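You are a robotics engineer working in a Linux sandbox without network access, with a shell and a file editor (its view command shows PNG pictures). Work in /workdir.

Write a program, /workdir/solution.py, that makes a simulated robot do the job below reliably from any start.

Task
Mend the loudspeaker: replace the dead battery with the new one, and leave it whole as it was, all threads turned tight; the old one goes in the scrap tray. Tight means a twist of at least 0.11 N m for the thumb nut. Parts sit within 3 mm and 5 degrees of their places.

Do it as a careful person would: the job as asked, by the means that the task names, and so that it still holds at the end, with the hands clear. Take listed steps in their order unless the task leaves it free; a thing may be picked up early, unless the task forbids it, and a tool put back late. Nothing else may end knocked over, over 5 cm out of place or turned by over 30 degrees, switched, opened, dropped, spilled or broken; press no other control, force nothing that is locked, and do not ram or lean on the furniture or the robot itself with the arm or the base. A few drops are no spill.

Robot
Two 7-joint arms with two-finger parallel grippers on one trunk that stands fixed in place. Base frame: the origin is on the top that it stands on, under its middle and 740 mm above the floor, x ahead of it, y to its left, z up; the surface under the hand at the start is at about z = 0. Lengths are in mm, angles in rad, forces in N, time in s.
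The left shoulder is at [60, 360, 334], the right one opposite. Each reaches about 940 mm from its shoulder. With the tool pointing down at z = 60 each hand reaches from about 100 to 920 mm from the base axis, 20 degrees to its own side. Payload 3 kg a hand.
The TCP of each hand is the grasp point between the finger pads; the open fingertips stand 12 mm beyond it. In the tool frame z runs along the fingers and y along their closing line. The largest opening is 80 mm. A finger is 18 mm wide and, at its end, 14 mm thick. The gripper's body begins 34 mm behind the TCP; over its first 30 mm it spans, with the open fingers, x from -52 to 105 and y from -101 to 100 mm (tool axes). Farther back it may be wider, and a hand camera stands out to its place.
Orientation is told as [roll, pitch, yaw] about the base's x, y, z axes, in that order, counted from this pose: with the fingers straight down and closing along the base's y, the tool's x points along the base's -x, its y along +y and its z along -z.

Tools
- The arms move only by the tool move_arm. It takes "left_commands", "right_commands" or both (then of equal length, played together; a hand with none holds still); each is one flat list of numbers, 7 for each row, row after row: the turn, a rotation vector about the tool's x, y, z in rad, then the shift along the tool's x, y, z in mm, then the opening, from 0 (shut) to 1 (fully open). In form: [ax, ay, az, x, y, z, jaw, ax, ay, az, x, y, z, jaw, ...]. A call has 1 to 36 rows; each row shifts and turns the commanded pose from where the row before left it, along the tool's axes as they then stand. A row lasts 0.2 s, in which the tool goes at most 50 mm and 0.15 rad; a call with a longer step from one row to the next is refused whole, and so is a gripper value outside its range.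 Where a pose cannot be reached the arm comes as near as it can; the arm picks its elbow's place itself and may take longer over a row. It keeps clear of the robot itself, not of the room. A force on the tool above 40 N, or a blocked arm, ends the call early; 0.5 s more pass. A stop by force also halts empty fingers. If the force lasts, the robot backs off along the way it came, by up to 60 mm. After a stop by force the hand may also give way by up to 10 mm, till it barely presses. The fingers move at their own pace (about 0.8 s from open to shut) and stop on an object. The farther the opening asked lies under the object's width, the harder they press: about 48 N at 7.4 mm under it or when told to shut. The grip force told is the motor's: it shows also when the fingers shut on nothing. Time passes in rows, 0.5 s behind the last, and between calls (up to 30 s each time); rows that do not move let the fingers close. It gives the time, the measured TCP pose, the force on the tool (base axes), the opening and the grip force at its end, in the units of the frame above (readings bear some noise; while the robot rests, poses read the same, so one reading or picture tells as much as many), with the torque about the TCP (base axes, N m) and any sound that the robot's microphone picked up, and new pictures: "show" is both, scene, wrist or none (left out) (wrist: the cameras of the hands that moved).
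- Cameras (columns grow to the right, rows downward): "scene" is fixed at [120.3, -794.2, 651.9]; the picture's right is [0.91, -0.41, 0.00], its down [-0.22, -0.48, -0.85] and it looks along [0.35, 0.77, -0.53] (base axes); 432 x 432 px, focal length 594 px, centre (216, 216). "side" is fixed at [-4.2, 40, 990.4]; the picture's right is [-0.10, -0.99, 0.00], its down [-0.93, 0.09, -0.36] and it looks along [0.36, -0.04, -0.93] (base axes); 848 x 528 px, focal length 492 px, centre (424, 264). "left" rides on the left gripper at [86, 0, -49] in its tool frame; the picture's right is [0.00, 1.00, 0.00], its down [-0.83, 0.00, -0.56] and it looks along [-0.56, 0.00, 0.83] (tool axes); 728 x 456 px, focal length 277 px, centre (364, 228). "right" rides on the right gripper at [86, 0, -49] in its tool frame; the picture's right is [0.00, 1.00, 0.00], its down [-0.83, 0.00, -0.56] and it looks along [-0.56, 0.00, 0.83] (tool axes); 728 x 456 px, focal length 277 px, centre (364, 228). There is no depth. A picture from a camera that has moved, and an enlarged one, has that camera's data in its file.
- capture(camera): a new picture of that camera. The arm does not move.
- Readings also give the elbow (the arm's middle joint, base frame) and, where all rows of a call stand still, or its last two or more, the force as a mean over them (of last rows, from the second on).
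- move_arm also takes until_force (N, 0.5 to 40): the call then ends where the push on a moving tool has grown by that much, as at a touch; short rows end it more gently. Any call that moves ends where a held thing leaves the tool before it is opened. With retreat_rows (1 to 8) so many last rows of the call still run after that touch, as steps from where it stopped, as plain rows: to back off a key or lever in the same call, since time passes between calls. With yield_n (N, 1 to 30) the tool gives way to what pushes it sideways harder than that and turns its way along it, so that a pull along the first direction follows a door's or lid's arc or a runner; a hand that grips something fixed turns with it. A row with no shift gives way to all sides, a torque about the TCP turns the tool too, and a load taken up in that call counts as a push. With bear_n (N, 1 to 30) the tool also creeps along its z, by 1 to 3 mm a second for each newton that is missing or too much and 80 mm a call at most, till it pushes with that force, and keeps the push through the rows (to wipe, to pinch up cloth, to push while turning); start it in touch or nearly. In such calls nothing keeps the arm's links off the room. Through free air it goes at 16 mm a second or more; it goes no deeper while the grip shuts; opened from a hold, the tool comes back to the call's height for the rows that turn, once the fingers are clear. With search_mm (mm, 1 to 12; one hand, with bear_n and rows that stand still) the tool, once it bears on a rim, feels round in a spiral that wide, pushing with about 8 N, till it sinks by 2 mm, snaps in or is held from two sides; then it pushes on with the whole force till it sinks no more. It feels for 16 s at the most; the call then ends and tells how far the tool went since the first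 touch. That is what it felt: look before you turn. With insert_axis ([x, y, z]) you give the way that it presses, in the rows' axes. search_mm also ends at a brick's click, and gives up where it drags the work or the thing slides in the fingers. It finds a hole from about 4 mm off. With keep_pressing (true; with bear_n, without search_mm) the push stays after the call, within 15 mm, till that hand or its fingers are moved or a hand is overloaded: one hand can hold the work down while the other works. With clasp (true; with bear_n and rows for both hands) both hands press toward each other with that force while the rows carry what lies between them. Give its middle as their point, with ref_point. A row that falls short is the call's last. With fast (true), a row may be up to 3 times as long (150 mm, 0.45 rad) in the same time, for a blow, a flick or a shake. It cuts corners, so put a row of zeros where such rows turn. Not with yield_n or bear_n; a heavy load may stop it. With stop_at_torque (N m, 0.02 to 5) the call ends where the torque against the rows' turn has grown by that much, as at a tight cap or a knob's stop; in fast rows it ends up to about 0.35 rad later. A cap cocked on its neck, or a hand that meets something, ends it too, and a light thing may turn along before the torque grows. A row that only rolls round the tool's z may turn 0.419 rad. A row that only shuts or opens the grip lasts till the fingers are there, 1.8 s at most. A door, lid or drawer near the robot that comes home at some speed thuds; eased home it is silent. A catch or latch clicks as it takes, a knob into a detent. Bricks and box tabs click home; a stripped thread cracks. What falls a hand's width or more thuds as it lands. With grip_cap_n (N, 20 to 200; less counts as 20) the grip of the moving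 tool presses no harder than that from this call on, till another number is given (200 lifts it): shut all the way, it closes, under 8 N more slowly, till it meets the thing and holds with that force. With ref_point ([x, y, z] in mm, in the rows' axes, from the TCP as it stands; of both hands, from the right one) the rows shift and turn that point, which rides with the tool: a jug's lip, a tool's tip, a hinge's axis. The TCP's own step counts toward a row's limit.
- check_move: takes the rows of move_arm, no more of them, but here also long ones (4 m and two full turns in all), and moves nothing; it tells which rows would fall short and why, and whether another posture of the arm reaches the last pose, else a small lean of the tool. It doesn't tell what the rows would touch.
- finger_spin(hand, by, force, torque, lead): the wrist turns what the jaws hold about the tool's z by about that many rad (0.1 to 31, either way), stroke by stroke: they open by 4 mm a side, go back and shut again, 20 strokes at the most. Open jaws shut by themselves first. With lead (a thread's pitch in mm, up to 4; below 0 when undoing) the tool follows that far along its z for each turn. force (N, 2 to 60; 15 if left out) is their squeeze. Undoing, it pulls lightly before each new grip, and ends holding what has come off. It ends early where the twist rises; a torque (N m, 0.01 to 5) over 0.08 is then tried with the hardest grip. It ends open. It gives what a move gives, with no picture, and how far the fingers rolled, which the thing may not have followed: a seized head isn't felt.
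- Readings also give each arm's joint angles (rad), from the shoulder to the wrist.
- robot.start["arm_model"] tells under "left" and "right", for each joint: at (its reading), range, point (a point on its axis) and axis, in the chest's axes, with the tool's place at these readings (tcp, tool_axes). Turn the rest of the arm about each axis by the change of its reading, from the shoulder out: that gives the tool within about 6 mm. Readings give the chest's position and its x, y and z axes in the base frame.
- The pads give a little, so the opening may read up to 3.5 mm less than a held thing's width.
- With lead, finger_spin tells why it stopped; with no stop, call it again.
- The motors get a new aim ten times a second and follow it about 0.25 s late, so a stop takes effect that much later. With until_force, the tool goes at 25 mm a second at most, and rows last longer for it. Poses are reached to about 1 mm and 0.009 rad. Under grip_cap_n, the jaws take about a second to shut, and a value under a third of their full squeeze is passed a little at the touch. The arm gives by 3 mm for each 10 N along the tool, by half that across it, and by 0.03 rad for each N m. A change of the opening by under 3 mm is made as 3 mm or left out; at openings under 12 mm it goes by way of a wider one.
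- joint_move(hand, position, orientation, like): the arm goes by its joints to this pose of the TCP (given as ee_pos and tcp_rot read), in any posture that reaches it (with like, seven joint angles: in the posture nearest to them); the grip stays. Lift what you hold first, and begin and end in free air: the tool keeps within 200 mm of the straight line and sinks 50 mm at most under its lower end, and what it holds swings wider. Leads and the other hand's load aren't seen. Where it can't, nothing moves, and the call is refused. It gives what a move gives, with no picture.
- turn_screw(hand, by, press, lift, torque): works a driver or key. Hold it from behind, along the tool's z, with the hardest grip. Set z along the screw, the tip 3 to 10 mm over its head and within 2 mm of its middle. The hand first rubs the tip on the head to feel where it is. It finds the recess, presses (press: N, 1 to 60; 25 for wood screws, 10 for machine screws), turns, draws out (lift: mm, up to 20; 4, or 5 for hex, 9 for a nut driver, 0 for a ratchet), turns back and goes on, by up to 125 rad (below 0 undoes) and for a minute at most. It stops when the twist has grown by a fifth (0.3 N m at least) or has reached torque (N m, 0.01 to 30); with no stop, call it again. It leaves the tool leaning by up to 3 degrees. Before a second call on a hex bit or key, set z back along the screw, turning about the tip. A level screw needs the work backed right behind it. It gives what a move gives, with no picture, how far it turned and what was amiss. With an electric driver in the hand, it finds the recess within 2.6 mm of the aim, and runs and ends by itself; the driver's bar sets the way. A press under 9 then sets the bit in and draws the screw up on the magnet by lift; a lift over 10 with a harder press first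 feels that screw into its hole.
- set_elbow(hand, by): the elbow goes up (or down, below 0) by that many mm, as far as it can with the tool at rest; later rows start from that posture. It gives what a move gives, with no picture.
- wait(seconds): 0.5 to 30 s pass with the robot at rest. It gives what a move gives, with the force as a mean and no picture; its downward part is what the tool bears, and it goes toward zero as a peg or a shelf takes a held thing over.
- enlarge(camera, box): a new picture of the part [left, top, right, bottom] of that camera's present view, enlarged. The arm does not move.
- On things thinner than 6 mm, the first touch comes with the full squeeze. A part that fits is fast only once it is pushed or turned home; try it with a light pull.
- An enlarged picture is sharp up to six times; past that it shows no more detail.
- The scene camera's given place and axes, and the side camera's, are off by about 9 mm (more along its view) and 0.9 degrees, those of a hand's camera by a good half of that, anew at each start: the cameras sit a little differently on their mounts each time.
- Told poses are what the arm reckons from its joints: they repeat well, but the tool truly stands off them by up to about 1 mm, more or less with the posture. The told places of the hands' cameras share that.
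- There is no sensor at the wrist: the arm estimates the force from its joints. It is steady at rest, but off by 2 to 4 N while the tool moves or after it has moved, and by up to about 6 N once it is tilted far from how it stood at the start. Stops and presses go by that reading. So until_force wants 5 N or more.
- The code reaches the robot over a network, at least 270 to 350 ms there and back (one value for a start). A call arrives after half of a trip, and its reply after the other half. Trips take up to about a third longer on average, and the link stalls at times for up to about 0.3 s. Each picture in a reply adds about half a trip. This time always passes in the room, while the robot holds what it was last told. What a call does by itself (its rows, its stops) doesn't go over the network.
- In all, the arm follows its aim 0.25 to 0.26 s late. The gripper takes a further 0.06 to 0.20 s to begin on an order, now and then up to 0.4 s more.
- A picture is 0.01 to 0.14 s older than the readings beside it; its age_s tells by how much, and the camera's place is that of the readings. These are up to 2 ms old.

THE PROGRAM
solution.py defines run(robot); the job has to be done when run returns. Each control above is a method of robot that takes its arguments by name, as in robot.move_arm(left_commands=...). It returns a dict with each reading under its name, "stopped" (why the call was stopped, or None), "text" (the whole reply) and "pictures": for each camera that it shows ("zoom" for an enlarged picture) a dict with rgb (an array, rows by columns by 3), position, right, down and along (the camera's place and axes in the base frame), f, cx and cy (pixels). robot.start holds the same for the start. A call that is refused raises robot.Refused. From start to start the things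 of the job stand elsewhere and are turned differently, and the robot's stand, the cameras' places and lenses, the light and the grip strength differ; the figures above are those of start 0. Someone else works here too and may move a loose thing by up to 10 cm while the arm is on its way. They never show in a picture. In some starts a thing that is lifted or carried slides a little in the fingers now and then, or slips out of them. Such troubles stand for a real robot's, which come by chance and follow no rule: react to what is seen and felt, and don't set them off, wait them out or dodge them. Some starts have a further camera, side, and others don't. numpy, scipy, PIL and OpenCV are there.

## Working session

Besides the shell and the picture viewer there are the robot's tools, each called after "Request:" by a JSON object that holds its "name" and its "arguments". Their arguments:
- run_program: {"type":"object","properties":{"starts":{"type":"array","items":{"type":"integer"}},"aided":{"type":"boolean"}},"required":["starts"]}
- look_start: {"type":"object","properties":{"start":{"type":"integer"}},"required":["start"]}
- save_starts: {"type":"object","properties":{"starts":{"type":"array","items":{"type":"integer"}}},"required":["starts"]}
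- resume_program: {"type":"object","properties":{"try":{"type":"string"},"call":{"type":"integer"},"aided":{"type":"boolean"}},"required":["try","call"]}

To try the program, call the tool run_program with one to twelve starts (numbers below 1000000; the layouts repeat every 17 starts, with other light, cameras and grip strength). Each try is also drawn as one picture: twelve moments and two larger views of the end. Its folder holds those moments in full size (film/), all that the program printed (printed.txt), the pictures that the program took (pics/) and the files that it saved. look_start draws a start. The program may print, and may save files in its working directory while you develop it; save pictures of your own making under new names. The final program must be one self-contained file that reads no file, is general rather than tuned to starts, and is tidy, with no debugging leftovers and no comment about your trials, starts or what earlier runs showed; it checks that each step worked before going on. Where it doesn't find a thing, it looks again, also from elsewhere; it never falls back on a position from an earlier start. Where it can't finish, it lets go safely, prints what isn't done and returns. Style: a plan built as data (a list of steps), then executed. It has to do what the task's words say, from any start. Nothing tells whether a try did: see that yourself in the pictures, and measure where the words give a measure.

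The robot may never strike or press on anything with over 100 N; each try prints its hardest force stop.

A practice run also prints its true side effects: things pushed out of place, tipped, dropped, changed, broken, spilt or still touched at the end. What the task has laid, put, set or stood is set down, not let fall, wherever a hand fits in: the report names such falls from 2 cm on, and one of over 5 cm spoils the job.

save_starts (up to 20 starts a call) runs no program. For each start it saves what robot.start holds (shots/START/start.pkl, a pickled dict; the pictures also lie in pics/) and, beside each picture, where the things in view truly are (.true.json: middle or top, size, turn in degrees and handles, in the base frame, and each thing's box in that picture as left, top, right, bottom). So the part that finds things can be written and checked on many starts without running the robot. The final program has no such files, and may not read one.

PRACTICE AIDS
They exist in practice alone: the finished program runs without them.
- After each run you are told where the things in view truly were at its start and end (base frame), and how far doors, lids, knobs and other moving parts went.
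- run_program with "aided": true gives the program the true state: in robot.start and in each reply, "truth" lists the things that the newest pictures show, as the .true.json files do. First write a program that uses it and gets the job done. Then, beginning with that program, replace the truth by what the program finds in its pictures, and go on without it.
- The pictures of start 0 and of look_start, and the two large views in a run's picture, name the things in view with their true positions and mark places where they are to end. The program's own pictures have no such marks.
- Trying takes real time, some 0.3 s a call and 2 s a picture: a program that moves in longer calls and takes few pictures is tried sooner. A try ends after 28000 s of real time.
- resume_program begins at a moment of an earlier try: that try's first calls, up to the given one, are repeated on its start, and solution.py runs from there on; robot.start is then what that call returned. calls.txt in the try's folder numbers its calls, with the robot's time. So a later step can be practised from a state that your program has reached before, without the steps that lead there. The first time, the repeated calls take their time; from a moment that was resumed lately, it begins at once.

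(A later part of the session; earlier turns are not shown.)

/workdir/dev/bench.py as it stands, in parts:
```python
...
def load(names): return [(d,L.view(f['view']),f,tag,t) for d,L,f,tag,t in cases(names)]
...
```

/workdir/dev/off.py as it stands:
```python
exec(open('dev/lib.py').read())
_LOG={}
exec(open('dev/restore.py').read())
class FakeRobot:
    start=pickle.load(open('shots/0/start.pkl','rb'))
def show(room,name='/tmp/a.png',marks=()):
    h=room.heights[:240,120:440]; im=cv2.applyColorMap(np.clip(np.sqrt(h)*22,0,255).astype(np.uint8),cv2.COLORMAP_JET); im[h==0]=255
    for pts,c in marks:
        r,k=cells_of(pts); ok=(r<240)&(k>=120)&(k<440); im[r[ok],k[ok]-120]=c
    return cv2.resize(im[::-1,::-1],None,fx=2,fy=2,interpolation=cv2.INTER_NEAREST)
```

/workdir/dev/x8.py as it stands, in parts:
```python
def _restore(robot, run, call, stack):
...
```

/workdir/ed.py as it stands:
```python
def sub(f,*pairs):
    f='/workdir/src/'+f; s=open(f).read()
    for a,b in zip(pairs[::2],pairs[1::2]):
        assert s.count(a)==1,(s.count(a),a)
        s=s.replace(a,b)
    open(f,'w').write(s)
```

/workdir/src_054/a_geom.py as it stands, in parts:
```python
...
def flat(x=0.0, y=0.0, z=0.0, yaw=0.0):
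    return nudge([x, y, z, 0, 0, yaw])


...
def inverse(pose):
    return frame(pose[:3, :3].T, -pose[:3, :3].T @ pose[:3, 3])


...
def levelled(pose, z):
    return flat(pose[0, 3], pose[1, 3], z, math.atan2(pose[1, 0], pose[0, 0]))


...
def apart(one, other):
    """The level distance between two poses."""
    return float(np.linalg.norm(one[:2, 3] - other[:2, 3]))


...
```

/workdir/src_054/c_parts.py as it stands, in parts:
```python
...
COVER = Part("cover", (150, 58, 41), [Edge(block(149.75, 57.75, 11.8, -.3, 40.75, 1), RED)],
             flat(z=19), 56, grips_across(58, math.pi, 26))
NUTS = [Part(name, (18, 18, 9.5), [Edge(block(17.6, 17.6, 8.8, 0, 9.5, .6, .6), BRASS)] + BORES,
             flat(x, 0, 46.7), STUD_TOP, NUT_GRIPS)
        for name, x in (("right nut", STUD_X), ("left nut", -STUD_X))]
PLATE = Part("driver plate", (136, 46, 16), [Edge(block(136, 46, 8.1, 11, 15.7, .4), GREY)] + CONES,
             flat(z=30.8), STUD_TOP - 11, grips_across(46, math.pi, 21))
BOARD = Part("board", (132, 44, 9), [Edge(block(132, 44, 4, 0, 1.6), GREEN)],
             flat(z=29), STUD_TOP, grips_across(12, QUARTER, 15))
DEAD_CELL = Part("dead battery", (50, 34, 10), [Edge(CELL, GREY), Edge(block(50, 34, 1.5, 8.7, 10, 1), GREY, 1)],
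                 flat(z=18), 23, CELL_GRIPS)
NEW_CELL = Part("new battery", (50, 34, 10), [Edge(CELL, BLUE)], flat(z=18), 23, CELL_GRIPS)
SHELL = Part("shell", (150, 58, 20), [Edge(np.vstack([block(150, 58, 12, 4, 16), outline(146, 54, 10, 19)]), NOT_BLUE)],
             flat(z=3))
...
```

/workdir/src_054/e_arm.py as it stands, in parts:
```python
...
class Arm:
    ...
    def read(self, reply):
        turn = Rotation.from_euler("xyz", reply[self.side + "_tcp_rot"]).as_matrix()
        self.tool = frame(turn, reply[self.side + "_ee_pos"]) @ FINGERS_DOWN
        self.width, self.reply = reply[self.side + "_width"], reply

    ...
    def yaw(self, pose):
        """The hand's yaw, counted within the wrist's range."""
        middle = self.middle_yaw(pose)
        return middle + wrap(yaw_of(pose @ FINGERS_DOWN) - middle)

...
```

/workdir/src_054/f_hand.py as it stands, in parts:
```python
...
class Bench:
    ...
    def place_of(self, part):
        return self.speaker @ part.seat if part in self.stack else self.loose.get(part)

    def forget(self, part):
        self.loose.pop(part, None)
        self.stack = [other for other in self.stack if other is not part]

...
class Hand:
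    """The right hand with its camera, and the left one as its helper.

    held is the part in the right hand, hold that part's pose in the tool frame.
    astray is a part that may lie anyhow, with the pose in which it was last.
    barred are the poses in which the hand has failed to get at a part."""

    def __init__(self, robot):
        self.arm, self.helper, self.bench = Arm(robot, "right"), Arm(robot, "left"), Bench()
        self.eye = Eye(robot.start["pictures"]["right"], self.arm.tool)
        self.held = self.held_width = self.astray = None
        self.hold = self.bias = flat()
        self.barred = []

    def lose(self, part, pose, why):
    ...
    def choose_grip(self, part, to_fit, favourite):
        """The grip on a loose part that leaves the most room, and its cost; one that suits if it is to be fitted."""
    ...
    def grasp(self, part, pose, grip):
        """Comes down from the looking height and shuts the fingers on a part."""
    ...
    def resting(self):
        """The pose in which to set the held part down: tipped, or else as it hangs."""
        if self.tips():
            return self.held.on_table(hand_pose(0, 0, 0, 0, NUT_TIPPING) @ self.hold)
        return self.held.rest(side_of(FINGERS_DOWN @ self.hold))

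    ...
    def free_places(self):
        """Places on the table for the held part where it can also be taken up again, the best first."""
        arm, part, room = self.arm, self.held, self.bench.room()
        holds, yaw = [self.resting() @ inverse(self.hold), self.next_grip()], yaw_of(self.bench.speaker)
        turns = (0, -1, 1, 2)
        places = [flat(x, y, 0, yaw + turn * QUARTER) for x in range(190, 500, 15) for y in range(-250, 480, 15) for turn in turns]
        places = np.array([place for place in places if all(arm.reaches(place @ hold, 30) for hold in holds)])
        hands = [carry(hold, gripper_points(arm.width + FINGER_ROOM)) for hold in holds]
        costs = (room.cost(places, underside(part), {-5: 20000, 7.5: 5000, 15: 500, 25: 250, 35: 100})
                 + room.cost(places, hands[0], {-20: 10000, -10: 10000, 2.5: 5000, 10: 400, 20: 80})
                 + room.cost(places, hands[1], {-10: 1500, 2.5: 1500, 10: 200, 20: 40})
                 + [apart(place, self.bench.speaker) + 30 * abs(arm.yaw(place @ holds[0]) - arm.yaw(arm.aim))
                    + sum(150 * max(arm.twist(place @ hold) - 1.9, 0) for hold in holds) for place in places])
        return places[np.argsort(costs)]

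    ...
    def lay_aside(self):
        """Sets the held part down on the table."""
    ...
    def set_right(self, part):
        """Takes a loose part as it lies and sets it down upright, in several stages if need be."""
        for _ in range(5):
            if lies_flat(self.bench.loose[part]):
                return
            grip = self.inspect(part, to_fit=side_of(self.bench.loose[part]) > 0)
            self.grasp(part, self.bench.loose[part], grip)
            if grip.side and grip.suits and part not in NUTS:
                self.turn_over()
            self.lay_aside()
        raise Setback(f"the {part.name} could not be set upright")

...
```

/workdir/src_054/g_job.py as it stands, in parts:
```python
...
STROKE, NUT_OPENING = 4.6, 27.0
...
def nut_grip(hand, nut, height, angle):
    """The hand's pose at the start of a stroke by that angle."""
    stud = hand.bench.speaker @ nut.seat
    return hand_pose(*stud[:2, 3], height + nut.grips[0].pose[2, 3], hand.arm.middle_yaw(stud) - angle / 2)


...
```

```bash
cd /workdir; cat > /tmp/e.py <<'E'
from ed import sub
sub('f_hand.py',
'''    barred are the poses in which the hand has failed to get at a part."""''',
'''    barred are the poses in which the hand has failed to get at a part, cramped the places that left it no good grip."""''',
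'''        self.barred = []
''','''        self.barred, self.cramped = [], []
''',
'''{-10: 1500, 2.5: 1500, 10: 200, 20: 40})''','''{-10: 1500, 2.5: 1000, 7.5: 500, 12.5: 200, 20: 40})''',
'''                 + [apart(place, self.bench.speaker) + 30 * abs(arm.yaw(place @ holds[0]) - arm.yaw(arm.aim))
''','''                 + [apart(place, self.bench.speaker) + 30 * abs(arm.yaw(place @ holds[0]) - arm.yaw(arm.aim))
                    + sum(1000 * (apart(place, bad) < 40) for bad in self.cramped)
''',
'''            self.grasp(part, self.bench.loose[part], grip)
            if grip.suits:
                return
            self.lay_aside()
''','''            place = self.bench.loose[part]
            self.grasp(part, place, grip)
            if grip.suits:
                return
            self.cramped.append(place)
            self.lay_aside()
''')
E
cp /tmp/e.py ./_e.py; python3 _e.py; rm _e.py
cat > dev/t_place.py <<'E'
exec(open('dev/off.py').read())
rng=np.random.default_rng(int(sys.argv[1]) if len(sys.argv)>1 else 0)
seen={}
for d in sorted(glob.glob('runs/0[3-9]*/log.pkl'))[::-1]:
    n=int(d.split('start')[1].split('/')[0])%17
    if n in seen: continue
    L=pickle.load(open(d,'rb'))
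    if not L['views'] or not L['views'][0]['tag'].startswith('map_bench') or not any(v['truth'] for v in L['views'][:9]): continue
    seen[n]=d
print(sorted(seen))
for n,d in sorted(seen.items()):
    hand=_restore(FakeRobot,d.split('/')[1],16,[SHELL,DEAD_CELL,BOARD,PLATE,*NUTS,COVER]); b=hand.bench; arm=hand.arm
    out=[]
    for part in (COVER,*NUTS,PLATE,BOARD):
        pose=b.place_of(part)
        arm.aim=pose@part.grips[0].pose if part not in NUTS else nut_grip(hand,part,51,-STROKE)
        hand.held,hand.hold,arm.width=part,inverse(arm.aim)@levelled(pose,pose[2,3] if part not in NUTS else 51),part.grips[0].width-.8
        b.forget(part); place=hand.free_places()[0]@hand.resting()
        b.loose[part]=flat(*rng.uniform(-2,2,2))@place@flat(yaw=rng.uniform(-.02,.02))
    hand.held=None
    for part in (NEW_CELL,BOARD,PLATE,*NUTS,COVER):
        if part not in b.loose: continue
        g,c=hand.choose_grip(part,True,None); p=b.loose.pop(part); b.stack.append(part)
        out.append('%s(%d,%d) %s%.1f'%(part.name[:5],*p[:2,3],'' if g.suits else '!!',c))
    print(n,*out)
E
python3 dev/t_place.py
```

```text
[0, 1, 2, 3, 4, 5, 6, 7, 8, 9, 10, 11, 12, 13, 14, 15, 16]
0 new b(201,-104) 0.0 board(431,33) 0.0 drive(341,336) 0.0 right(278,231) 0.0 left (385,215) 0.0 cover(205,34) 0.0
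1 new b(153,117) 0.0 board(356,65) 0.0 drive(340,-55) 0.0 right(339,-190) 0.0 left (308,-114) 0.0 cover(293,291) 0.0
2 new b(222,-42) 0.5 board(430,79) 0.0 drive(369,320) 0.0 right(400,200) 0.0 left (294,276) 0.0 cover(205,109) 0.0
3 new b(352,-41) 0.0 board(416,123) 0.0 drive(294,333) 0.0 right(203,-23) 0.0 left (368,321) 0.0 cover(206,123) 0.0
4 new b(405,-39) 0.5 board(399,126) 0.0 drive(383,-174) 0.0 right(295,334) 0.0 left (368,321) 0.0 cover(204,123) 0.0
5 new b(151,48) 0.5 board(236,198) 0.0 drive(489,-9) 2.5 right(191,109) 0.0 left (234,65) 0.0 cover(399,-9) 0.0
6 new b(353,155) !!3.3 board(386,276) 0.0 drive(401,-115) 0.5 right(356,-158) 0.0 left (353,-68) 0.0 cover(296,351) 0.0
7 new b(355,6) !!4.3 board(368,186) 0.0 drive(191,-54) 0.0 right(413,-204) 0.0 left (368,-234) 0.1 cover(295,289) 0.0
8 new b(226,200) !!3.2 board(311,-99) 0.0 drive(324,350) 0.0 right(310,229) 0.0 left (326,-161) 0.0 cover(204,34) 0.0
9 new b(414,163) !!10.5 board(401,304) 0.0 drive(324,336) 0.0 right(206,-25) 0.0 left (310,-68) 0.0 cover(204,126) 0.0
10 new b(425,267) !!4.1 board(309,96) 0.0 drive(203,-10) 0.0 right(400,109) 0.0 left (281,33) 0.0 cover(203,169) 0.0
11 new b(398,24) 0.0 board(416,141) 0.5 drive(386,-203) 0.0 right(296,335) 0.0 left (371,319) 0.0 cover(204,124) 0.0
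12 new b(181,147) 0.0 board(295,48) 0.0 drive(400,-146) 0.0 right(205,20) 0.0 left (204,81) 0.0 cover(326,348) 0.0
13 new b(270,-116) 0.0 board(428,124) 0.0 drive(310,335) 0.0 right(401,260) 0.0 left (218,-39) 0.0 cover(205,123) 0.0
14 new b(154,-5) !!3.0 board(278,273) 0.0 drive(491,-158) 0.0 right(445,-191) 0.0 left (386,-85) 0.0 cover(263,-70) 0.0
15 new b(242,40) 0.0 board(356,319) 0.0 drive(188,140) 0.0 right(295,334) 0.0 left (189,65) 0.0 cover(355,-85) 0.0
16 new b(398,226) !!6.8 board(491,-23) 0.0 drive(356,334) 2.5 right(339,111) 0.0 left (190,66) 0.0 cover(413,-23) 0.0
```

```bash
cd /workdir; cat dev/x4.py; cat mk.sh build.sh nl.sh lg.sh; df -h /workdir | tail -1; du -sh runs
```

```text
# self-made drops, for practising the recovery
import random
_lf = Hand.look_from
_R = {}
def _drop_from(hand, goal, opening=None):
    c = _caller()
    if hand.held and c.endswith("lower") and _R["left"] and hand.held.name.split()[-1] in _R["which"] and _R["rng"].random() < _R["p"]:
        _R["left"] -= 1
        arm = hand.arm; old = hand.look
        def look(poses=(), openings=None):
            hand.look = old
            top = max(p[2, 3] for p in poses); ks = [k for k, p in enumerate(poses) if p[2, 3] > top - 1]; k = _R["rng"].choice(ks)
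            print("While DROPPING", hand.held.name, _p(poses[k] @ hand.hold))
            o = [0] * (k + 1) + [min(arm.width + 8, 80)] * 3 + [0] * 20
            poses = list(poses[:k + 4]); poses += [poses[-1]] * 7
            return old(poses, o[:len(poses) + 1])
        hand.look = look
    return _lf(hand, goal, opening)
Hand.look_from = _drop_from
_run0 = _run
def _run(robot):
    _R.update(rng=random.Random(int(robot.start["pictures"]["right"]["rgb"].sum())), left=3, p=.3, which=("nut", "cover", "plate", "board", "battery"))
    _run0(robot)
#!/bin/bash
cd /workdir; cat src/[a-g]_*.py src/z_debug.py $1 > solution.py; python -c "import solution"
#!/bin/bash
cd /workdir
if [ "$1" = final ]; then cat src/[a-g]_*.py > solution.py; else cat src/[a-g]_*.py src/z_debug.py > solution.py; fi
python -m pyflakes solution.py 2>/dev/null; python -c "import solution" && wc -l solution.py
#!/bin/bash
# compact recovery log: nl.sh RUN pattern lines
./lg.sh $1 "$2" 3000 400 | grep "While\|grip \|note\|gap\|==\|lay_aside>look\|tri v.*\|>grasp\|lower (\|turn_over" | sed -E 's/_drop_from>//; s/^#([0-9]+) t[0-9]+ \S*>([a-z_]+>[a-z_]+) /#\1 \2 /; s/ d\[[^]]*\]//; s/stopped in row [0-9]+: //; s/\(\[([^]]*)\], ([-0-9.]+), ([0-9]+), \[[^]]*\]\)/<\1 y\2 t\3>/g; s/\.0\b//g' | cut -c1-${4:-170} | head -${3:-60}
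#!/bin/bash
# lg.sh RUN FROM-PATTERN [lines]
sed -n "/$2/,\$p" /workdir/runs/$1*/out.txt | grep -v "^    [ ~]*[~^]" | sed -E 's/_run>//; s/look_from>look/LF/; s/ Tz[-0-9.]+//; s/ q[-0-9.]+//; s/; the commanded pose.*//' | cut -c1-${4:-190} | head -${3:-80}
/dev/vda        252G  8.7G   73G  11% /
7.2G	runs
```

```bash
cd /workdir; cp -r src src_058; ./mk.sh dev/x4.py; cat > st.sh <<'E'
#!/bin/bash
# st.sh RUN : one line per start
for d in /workdir/runs/$1_*; do echo "${d##*/}: $(grep -c DROPPING $d/out.txt) drops; $(tail -1 $d/out.txt | cut -c1-80)"; done
E
chmod +x st.sh
```

```text
(no output)
```

Request:
{"name": "run_program", "arguments": {"starts": [73,79,81,99,94,101], "aided": true}}

```text
start 73: the program ran to its end; ended at 1044 s after 262 calls; force stops 0; side effects: none; picture: runs/058_start73/film.png
truly, at the start (base frame, mm): new battery middle [151.0, 48.0, 5.0], turned 158.0 degrees; grille cover middle [318.0, 230.0, 40.0], turned -90.0 degrees; scrap tray top [264.0, -37.0, 4.0], turned 177.0 degrees; leaflet middle [561.0, 303.0, 133.0], turned -95.0 degrees; power bank sleeve middle [468.0, -225.0, 41.0], turned -90.0 degrees; speaker back shell middle [318.0, 230.0, 28.0], turned -90.0 degrees
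truly, at the end (base frame, mm): new battery middle [318.0, 230.0, 23.0], turned -90.0 degrees; grille cover middle [318.0, 230.0, 40.0], turned -90.0 degrees; dead battery middle [265.0, -35.0, 9.0], turned -62.0 degrees; scrap tray top [264.0, -37.0, 4.0], turned 177.0 degrees; speaker back shell middle [318.0, 230.0, 28.0], turned -90.0 degrees; leaflet middle [561.0, 303.0, 133.0], turned -95.0 degrees; scrap tray middle [264.0, -37.0, 12.0], turned -3.0 degrees
While DROPPING board (400.0 230.0 67.0 | -89.5 t0.0)
While trying to take out the board: the board slipped out of the fingers.
While DROPPING dead battery (265.4 -36.8 74.2 | -62.8 t0.0)
While trying to put the dead battery in the scrap tray: the dead battery slipped out of the fingers.
While DROPPING new battery (317.7 229.9 70.7 | -89.9 t0.0)
While trying to put in the new battery: the new battery slipped out of the fingers.
While trying to put in the new battery: the new battery slipped out of the fingers.
While trying to screw the left nut tight: the left nut slipped out of the fingers.
The loudspeaker is mended. cpu 115

start 79: the program ran to its end; ended at 1076 s after 278 calls; force stops 0; side effects: none; picture: runs/058_start79/film.png
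truly, at the start (base frame, mm): new battery middle [398.0, 24.0, 5.0], turned -154.0 degrees; grille cover middle [318.0, 130.0, 40.0], turned -90.0 degrees; scrap tray top [297.0, -107.0, 4.0], turned 101.0 degrees; leaflet middle [571.0, 18.0, 133.0], turned -86.0 degrees; power bank sleeve middle [468.0, -325.0, 41.0], turned -90.0 degrees; speaker back shell middle [318.0, 130.0, 28.0], turned -90.0 degrees; scrap tray middle [297.0, -107.0, 12.0], turned -79.0 degrees; upper cell spacer middle [403.0, -390.0, 12.0], turned -90.0 degrees; round cell middle [258.0, -280.0, 36.0], turned -90.0 degrees; round cell middle [258.0, -314.0, 36.0], turned -90.0 degrees
truly, at the end (base frame, mm): new battery middle [318.0, 130.0, 23.0], turned -90.0 degrees; grille cover middle [318.0, 130.0, 40.0], turned -90.0 degrees; dead battery middle [298.0, -105.0, 9.0], turned -79.0 degrees; scrap tray top [297.0, -107.0, 4.0], turned 101.0 degrees; leaflet middle [571.0, 18.0, 133.0], turned -86.0 degrees; speaker back shell middle [318.0, 130.0, 28.0], turned -90.0 degrees; scrap tray middle [297.0, -107.0, 12.0], turned -79.0 degrees
While DROPPING left nut (317.5 189.1 73.9 | -89.9 t0.2)
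While trying to unscrew the left nut: the left nut slipped out of the fingers.
While DROPPING left nut (342.5 276.2 73.0 | -149.7 t0.1)
While trying to unscrew the left nut: the left nut slipped out of the fingers.
While DROPPING driver plate (338.4 169.0 73.0 | -89.6 t0.1)
While trying to take out the driver plate: the driver plate slipped out of the fingers.
The loudspeaker is mended. cpu 107

start 81: the program ran to its end; ended at 1275 s after 331 calls; force stops 1, the hardest at 40 N; side effects: none; picture: runs/058_start81/film.png
truly, at the start (base frame, mm): new battery middle [270.0, -116.0, 5.0], turned -110.0 degrees; grille cover middle [318.0, 130.0, 40.0], turned -90.0 degrees; scrap tray top [431.0, -51.0, 4.0], turned 74.0 degrees; leaflet middle [625.0, 15.0, 133.0], turned -89.0 degrees; power bank sleeve middle [468.0, -325.0, 41.0], turned -90.0 degrees; scrap tray middle [431.0, -51.0, 12.0], turned -106.0 degrees
truly, at the end (base frame, mm): new battery middle [318.0, 130.0, 23.0], turned -90.0 degrees; grille cover middle [318.0, 130.0, 40.0], turned -90.0 degrees; dead battery middle [431.0, -49.0, 9.0], turned -166.0 degrees; scrap tray top [431.0, -51.0, 4.0], turned 74.0 degrees; speaker back shell middle [318.0, 130.0, 28.0], turned -90.0 degrees; scrap tray middle [431.0, -51.0, 12.0], turned -106.0 degrees; leaflet middle [625.0, 15.0, 133.0], turned -89.0 degrees
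While DROPPING right nut (318.2 72.1 73.4 | -89.7 t0.2)
While trying to unscrew the right nut: the right nut slipped out of the fingers.
While trying to take out the driver plate: the driver plate slipped out of the fingers.
While DROPPING dead battery (431.1 -48.9 74.4 | -166.5 t0.0)
While trying to put the dead battery in the scrap tray: the dead battery slipped out of the fingers.
While DROPPING right nut (331.6 102.3 73.5 | 32.7 t0.0)
While trying to screw the right nut tight: the right nut slipped out of the fingers.
While trying to screw the left nut tight: the arm was stopped: stopped in row 1 (right hand): the force on the tool passed its limit at 40 N (the readings are f
The loudspeaker is mended. cpu 104

start 99: the program ran to its end; ended at 895 s after 242 calls; force stops 0; side effects: none; picture: runs/058_start99/film.png
truly, at the start (base frame, mm): new battery middle [154.0, -5.0, 5.0], turned 170.0 degrees; grille cover middle [268.0, 80.0, 40.0], turned -90.0 degrees; scrap tray top [327.0, -200.0, 4.0], turned 121.0 degrees; power bank sleeve middle [418.0, -375.0, 41.0], turned -90.0 degrees; leaflet middle [500.0, 153.0, 133.0], turned -69.0 degrees; scrap tray middle [327.0, -200.0, 12.0], turned -59.0 degrees; upper cell spacer middle [353.0, -440.0, 12.0], turned -90.0 degrees; round cell middle [208.0, -330.0, 36.0], turned -90.0 degrees; lower cell spacer middle [288.0, -440.0, 7.0], turned -90.0 degrees; round cell middle [208.0, -364.0, 36.0], turned -90.0 degrees; round cell middle [208.0, -398.0, 36.0], turned -90.0 degrees; round cell middle [208.0, -432.0, 36.0], turned -90.0 degrees; usb module middle [358.0, -555.0, 6.0], turned -90.0 degrees; round cell middle [208.0, -466.0, 36.0], turned -90.0 degrees; leaflet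 middle [587.0, -640.0, 133.0], turned -90.0 degrees; round cell middle [208.0, -500.0, 36.0], turned -90.0 degrees
truly, at the end (base frame, mm): grille cover middle [268.0, 80.0, 40.0], turned -90.0 degrees; dead battery middle [329.0, -200.0, 9.0], turned -89.0 degrees; scrap tray top [327.0, -200.0, 4.0], turned 121.0 degrees; speaker back shell middle [268.0, 80.0, 28.0], turned -90.0 degrees; leaflet middle [500.0, 153.0, 133.0], turned -69.0 degrees; scrap tray middle [327.0, -200.0, 12.0], turned -59.0 degrees
While DROPPING right nut (445.0 -190.0 127.0 | 179.9 t0.0)
While trying to unscrew the right nut: the right nut slipped out of the fingers.
While DROPPING cover (263.9 -69.6 96.2 | -0.6 t0.3)
While trying to clip the cover on: the cover slipped out of the fingers.
The loudspeaker is mended. cpu 59

start 94: the program ran to its end; ended at 1113 s after 295 calls; force stops 0; side effects: none; picture: runs/058_start94/film.png
truly, at the start (base frame, mm): new battery middle [414.0, 163.0, 5.0], turned 44.0 degrees; grille cover middle [318.0, 130.0, 40.0], turned -90.0 degrees; scrap tray top [429.0, -93.0, 4.0], turned 168.0 degrees; leaflet middle [570.0, 249.0, 133.0], turned -87.0 degrees; scrap tray middle [429.0, -93.0, 12.0], turned -12.0 degrees; power bank sleeve middle [468.0, -325.0, 41.0], turned -90.0 degrees; speaker back shell middle [318.0, 130.0, 28.0], turned -90.0 degrees; upper cell spacer middle [403.0, -390.0, 12.0], turned -90.0 degrees
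truly, at the end (base frame, mm): new battery middle [318.0, 129.0, 23.0], turned -90.0 degrees; grille cover middle [318.0, 130.0, 40.0], turned -90.0 degrees; dead battery middle [432.0, -92.0, 9.0], turned -102.0 degrees; scrap tray top [429.0, -93.0, 4.0], turned 168.0 degrees; speaker back shell middle [318.0, 130.0, 28.0], turned -90.0 degrees; scrap tray middle [429.0, -93.0, 12.0], turned -12.0 degrees; leaflet middle [570.0, 249.0, 133.0], turned -87.0 degrees
While DROPPING driver plate (318.7 130.0 68.1 | -89.9 t0.0)
While trying to put back the driver plate: the driver plate slipped out of the fingers.
While DROPPING driver plate (315.9 107.6 73.0 | -90.0 t0.2)
While trying to put back the driver plate: the driver plate slipped out of the fingers.
While trying to put back the driver plate: a pose was out of reach.
While DROPPING right nut (294.8 336.3 73.2 | 178.4 t0.0)
While trying to screw the right nut tight: the right nut slipped out of the fingers.
The loudspeaker is mended. cpu 117

start 101: the program ran to its end; ended at 1279 s after 319 calls; force stops 0; side effects: none; picture: runs/058_start101/film.png
truly, at the start (base frame, mm): new battery middle [398.0, 226.0, 5.0], turned 51.0 degrees; grille cover middle [268.0, 230.0, 40.0], turned -90.0 degrees; scrap tray top [275.0, -2.0, 4.0], turned -111.0 degrees; scrap tray middle [275.0, -2.0, 12.0], turned 69.0 degrees; power bank sleeve middle [418.0, -225.0, 41.0], turned -90.0 degrees; leaflet middle [549.0, 303.0, 133.0], turned -88.0 degrees; speaker back shell middle [268.0, 230.0, 28.0], turned -90.0 degrees; round cell middle [208.0, -180.0, 36.0], turned -90.0 degrees; round cell middle [208.0, -214.0, 36.0], turned -90.0 degrees; lower cell spacer middle [288.0,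 -290.0, 7.0], turned -90.0 degrees
truly, at the end (base frame, mm): new battery middle [268.0, 231.0, 23.0], turned -90.0 degrees; grille cover middle [268.0, 230.0, 40.0], turned -90.0 degrees; dead battery middle [275.0, 0.0, 9.0], turned -82.0 degrees; scrap tray top [275.0, -2.0, 4.0], turned -111.0 degrees; speaker back shell middle [268.0, 230.0, 28.0], turned -90.0 degrees; scrap tray middle [275.0, -2.0, 12.0], turned 69.0 degrees; leaflet middle [549.0, 303.0, 133.0], turned -88.0 degrees
While trying to unscrew the left nut: the left nut slipped out of the fingers.
While DROPPING driver plate (229.2 169.0 73.0 | -89.8 t0.1)
While trying to take out the driver plate: the driver plate slipped out of the fingers.
While DROPPING board (340.7 317.0 67.0 | -89.7 t0.0)
While trying to take out the board: the board slipped out of the fingers.
While DROPPING dead battery (275.5 -1.4 74.0 | -81.4 t0.0)
While trying to put the dead battery in the scrap tray: the dead battery slipped out of the fingers.
While trying to put in the new battery: the new battery slipped out of the fingers.
The loudspeaker is mended. cpu 148
```

```bash
cd /workdir; grep -n "passed its limit" runs/058_start81/out.txt | cut -c1-60; n=$(grep -n "passed its limit" runs/058_start81/out.txt | head -1 | cut -d: -f1); sed -n "$((n-22)),$((n+12))p" runs/058_start81/out.txt | sed -E 's/_drop_from>//; s/look_from>look/LF/' | cut -c1-330; echo; n=$(grep -n "passed its limit" runs/044_start77/out.txt | head -1 | cut -d: -f1); sed -n "$((n-6)),$((n+1))p" runs/044_start77/out.txt | cut -c1-300
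```

```text
509:#259 t1019 _run>screw_on>tighten>stroke (318.0 188.7 63.
510:While trying to screw the left nut tight: the arm was st
#242 t955 _run>screw_on>bring>fetch>grasp>look (219.0 -40.2 13.7 | -1.1 t0.0) d[-0.2, 0.0, -0.6] F[0.0, 0.1, -0.3] Tz0.07 w16.5 q0.0
     fit v109 left nut (219.2 -40.2 0.0 | 179.1 t0.0) -> (219.3 -40.4 0.0 | 179.9 t0.0) a0.93 TRUE [220.0, -40.0] 31.0 0 z0.0
     fit v109 left nut (219.3 -40.4 0.0 | 179.9 t0.0) -> (219.2 -40.4 0.1 | 179.9 t0.1) a0.92 TRUE [220.0, -40.0] 31.0 0 z0.0
#243 t964 _run>screw_on>insert>lower>LF (312.4 173.9 86.7 | -134.4 t0.3) d[0.6, -0.2, -0.8] F[-1.6, -0.2, 1.2] Tz-0.08 w16.5 q0.6
#244 t966 _run>screw_on>insert>lower>LF (318.7 188.4 80.6 | -118.9 t0.0) d[0.5, -0.5, -0.9] F[-1.6, 0.6, 0.5] Tz0.01 w16.5 q0.7
     fit v110 left nut (318.5 188.3 67.0 | 62.1 t0.1) -> (318.4 188.4 67.0 | 62.1 t0.1) a0.88 TRUE [318.0, 187.0] -86.0 0 z67.0
     fit v110 left nut (318.5 188.3 67.0 | 62.1 t0.1) -> (318.5 188.3 67.0 | 62.1 t0.1) a0.89 TRUE [318.0, 187.0] -86.0 0 z67.0
#245 t969 _run>screw_on>insert>lower (318.8 188.6 65.3 | -118.4 t0.0) d[0.6, -0.3, 5.2] F[-2.3, 0.3, 1.1] Tz0.05 w16.5 q0.7 stopped in row 10: TOUCH
     gap 0.2
#246 t970 _run>screw_on>let_go (318.8 188.6 65.2 | -118.4 t0.0) d[0.6, -0.3, -0.1] F[-1.9, 0.1, 0.7] Tz0.04 w26.5 q0.7
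#247 t972 _run>screw_on>tighten>stroke (318.8 188.6 65.3 | -118.4 t0.0) d[0.9, -0.1, -0.4] F[-1.7, 0.0, 0.4] Tz0.05 w26.5 q0.7
#248 t976 _run>screw_on>tighten>stroke (318.1 188.2 66.1 | -22.1 t0.4) d[0.2, -0.5, 1.0] F[-1.8, 1.1, 0.5] Tz-0.01 w16.5 q-0.2
#249 t980 _run>screw_on>tighten>stroke (317.5 188.3 66.0 | -118.4 t0.2) d[-0.4, -0.4, 0.9] F[-0.2, 1.1, 0.4] Tz0.02 w27.5 q0.7
#250 t985 _run>screw_on>tighten>stroke (318.0 188.3 66.0 | -22.0 t0.2) d[0.1, -0.4, 1.5] F[-2.5, 0.1, 2.2] Tz-0.02 w16.7 q-0.2
#251 t988 _run>screw_on>tighten>stroke (317.9 188.3 65.5 | -118.2 t0.4) d[0.0, -0.4, 1.0] F[-0.3, 0.1, 0.8] Tz0.07 w26.7 q0.7
#252 t992 _run>screw_on>tighten>stroke (318.3 188.8 63.9 | -22.2 t0.2) d[0.4, 0.1, -0.0] F[-1.5, -1.0, 0.5] Tz0.11 w16.7 q-0.2
#253 t996 _run>screw_on>tighten>stroke (317.9 189.1 65.0 | -118.3 t0.3) d[0.0, 0.4, 1.1] F[-1.1, 0.1, 0.4] Tz-0.04 w26.7 q0.7
#254 t1002 _run>screw_on>tighten>stroke (317.6 188.3 64.1 | -22.2 t0.1) d[-0.3, -0.4, 0.7] F[-0.7, 1.6, 0.4] Tz0.16 w16.5 q-0.2
#255 t1006 _run>screw_on>tighten>stroke (317.7 189.0 63.8 | -118.4 t0.1) d[-0.2, 0.3, 0.4] F[-1.1, 0.5, -0.1] Tz0.00 w27.3 q0.7
#256 t1010 _run>screw_on>tighten>stroke (317.9 188.3 63.6 | -22.0 t0.1) d[0.0, -0.4, 0.8] F[-0.7, 1.4, 0.4] Tz0.08 w17.0 q-0.2
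#257 t1014 _run>screw_on>tighten>stroke (318.2 188.5 63.7 | -118.6 t0.1) d[0.3, -0.2, 0.9] F[-0.7, 0.7, 0.3] Tz0.11 w27.0 q0.7
#258 t1018 _run>screw_on>tighten>stroke (317.8 188.6 63.5 | -22.0 t0.0) d[-0.1, -0.1, 1.3] F[-1.0, -1.3, -0.1] Tz-0.01 w17.0 q-0.2
#259 t1019 _run>screw_on>tighten>stroke (318.0 188.7 63.8 | -22.0 t0.1) d[0.1, 0.0, 1.6] F[-1.1, -0.1, 0.0] Tz0.08 w24.6 q-0.2 stopped in row 1: the force on the tool passed its limit at 40 N (the readings are from after the stop); the commanded pose is now the measured one
While trying to screw the left nut tight: the arm was stopped: stopped in row 1 (right hand): the force on the tool passed its limit at 40 N (the readings are from after the stop); the commanded pose is now the measured one.
#260 t1026 _run>survey>look_down>LF (338.3 34.6 360.0 | 90.0 t17.3) d[0.2, -0.1, 0.0] F[-2.2, 0.6, 0.0] Tz0.19 w79.9 q-0.1
     spot v111 scrap tray (432.2 -49.3 0.0 | 73.6 t0.0)
     spot v111 cover (205.9 126.9 -0.0 | -90.1 t0.0)
#261 t1030 _run>screw_on>unscrew>inspect_speaker>LF (317.7 130.1 111.3 | 90.5 t0.2) d[-0.4, -0.6, -0.5] F[-1.1, 0.7, 0.8] Tz0.14 w79.9 q-0.0
     fit v112 driver plate (318.1 130.7 30.8 | -89.8 t0.0) -> (318.3 130.9 30.8 | -90.0 t0.0) a0.93 TRUE [318.0, 131.0] -90.0 0 z31.0
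#262 t1035 _run>screw_on>unscrew>LF (318.8 188.1 90.5 | -21.9 t0.3) d[0.5, -0.8, -0.5] F[-1.4, 0.5, -0.2] Tz0.03 w27.3 q-0.3
#263 t1038 _run>screw_on>unscrew (318.5 188.6 59.9 | -21.9 t0.3) d[0.2, -0.3, -1.1] F[-1.5, 0.7, 1.1] Tz0.12 w27.3 q-0.3
#264 t1039 _run>screw_on>unscrew>stroke (318.3 188.6 60.1 | -21.8 t0.3) d[-0.0, -0.3, -0.9] F[-1.3, 0.8, 1.0] Tz0.12 w27.3 q-0.3
#265 t1043 _run>screw_on>unscrew>stroke (317.3 188.4 60.7 | -118.1 t0.0) d[-1.0, -0.5, -0.9] F[0.2, -1.3, 0.3] Tz0.00 w17.0 q0.5
#266 t1047 _run>screw_on>unscrew>stroke (318.3 188.7 60.7 | -22.0 t0.1) d[-0.0, -0.2, -0.9] F[-1.1, 0.1, 0.9] Tz-0.03 w27.0 q-0.3
#267 t1050 _run>screw_on>unscrew>stroke (317.6 188.1 61.2 | -118.0 t0.2) d[-0.7, -0.8, -1.0] F[-3.2, -2.9, 1.9] Tz0.01 w17.0 q0.5

#219 t816 _run>screw_on>tighten>stroke (318.2 188.8 62.2 | -118.3 t0.2) d[0.1, 0.2, -0.8] F[-0.4, 0.0, 0.1] Tz0.08 w26.9 q0.5
#220 t820 _run>screw_on>tighten>stroke (318.2 188.1 62.7 | -21.9 t0.2) d[0.1, -0.5, 0.3] F[0.0, 1.4, 0.8] Tz-0.06 w17.0 q-0.4
#221 t824 _run>screw_on>tighten>stroke (318.3 188.4 63.1 | -118.4 t0.0) d[0.2, -0.2, 0.7] F[-1.2, -1.4, -0.7] Tz0.01 w26.9 q0.5
#222 t828 _run>screw_on>tighten>stroke (318.0 188.2 62.7 | -22.3 t0.2) d[-0.1, -0.4, 0.9] F[-1.1, 0.1, -0.5] Tz-0.02 w16.7 q-0.4
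#223 t831 _run>screw_on>tighten>stroke (318.1 188.5 62.5 | -118.2 t0.2) d[-0.0, -0.1, 0.7] F[-1.0, 2.7, 0.9] Tz0.09 w26.5 q0.5
#224 t835 _run>screw_on>tighten>stroke (317.7 188.2 62.5 | -22.1 t0.2) d[-0.4, -0.4, 1.3] F[-0.6, 0.5, 0.4] Tz0.02 w16.7 q-0.4
#225 t836 _run>screw_on>tighten>stroke (318.2 188.5 62.8 | -22.0 t0.3) d[0.1, -0.1, 1.6] F[-0.4, 0.0, 0.0] Tz0.09 w26.5 q-0.4 stopped in row 1: the force on the tool passed its limit at 40 N (the readings are from after the stop); the commanded pose is now the measured one
While trying to screw the left nut tight: the arm was stopped: stopped in row 1 (right hand): the force on the tool passed its limit at 40 N (the readings are from after the stop); the commanded pose is now the measured one.
```

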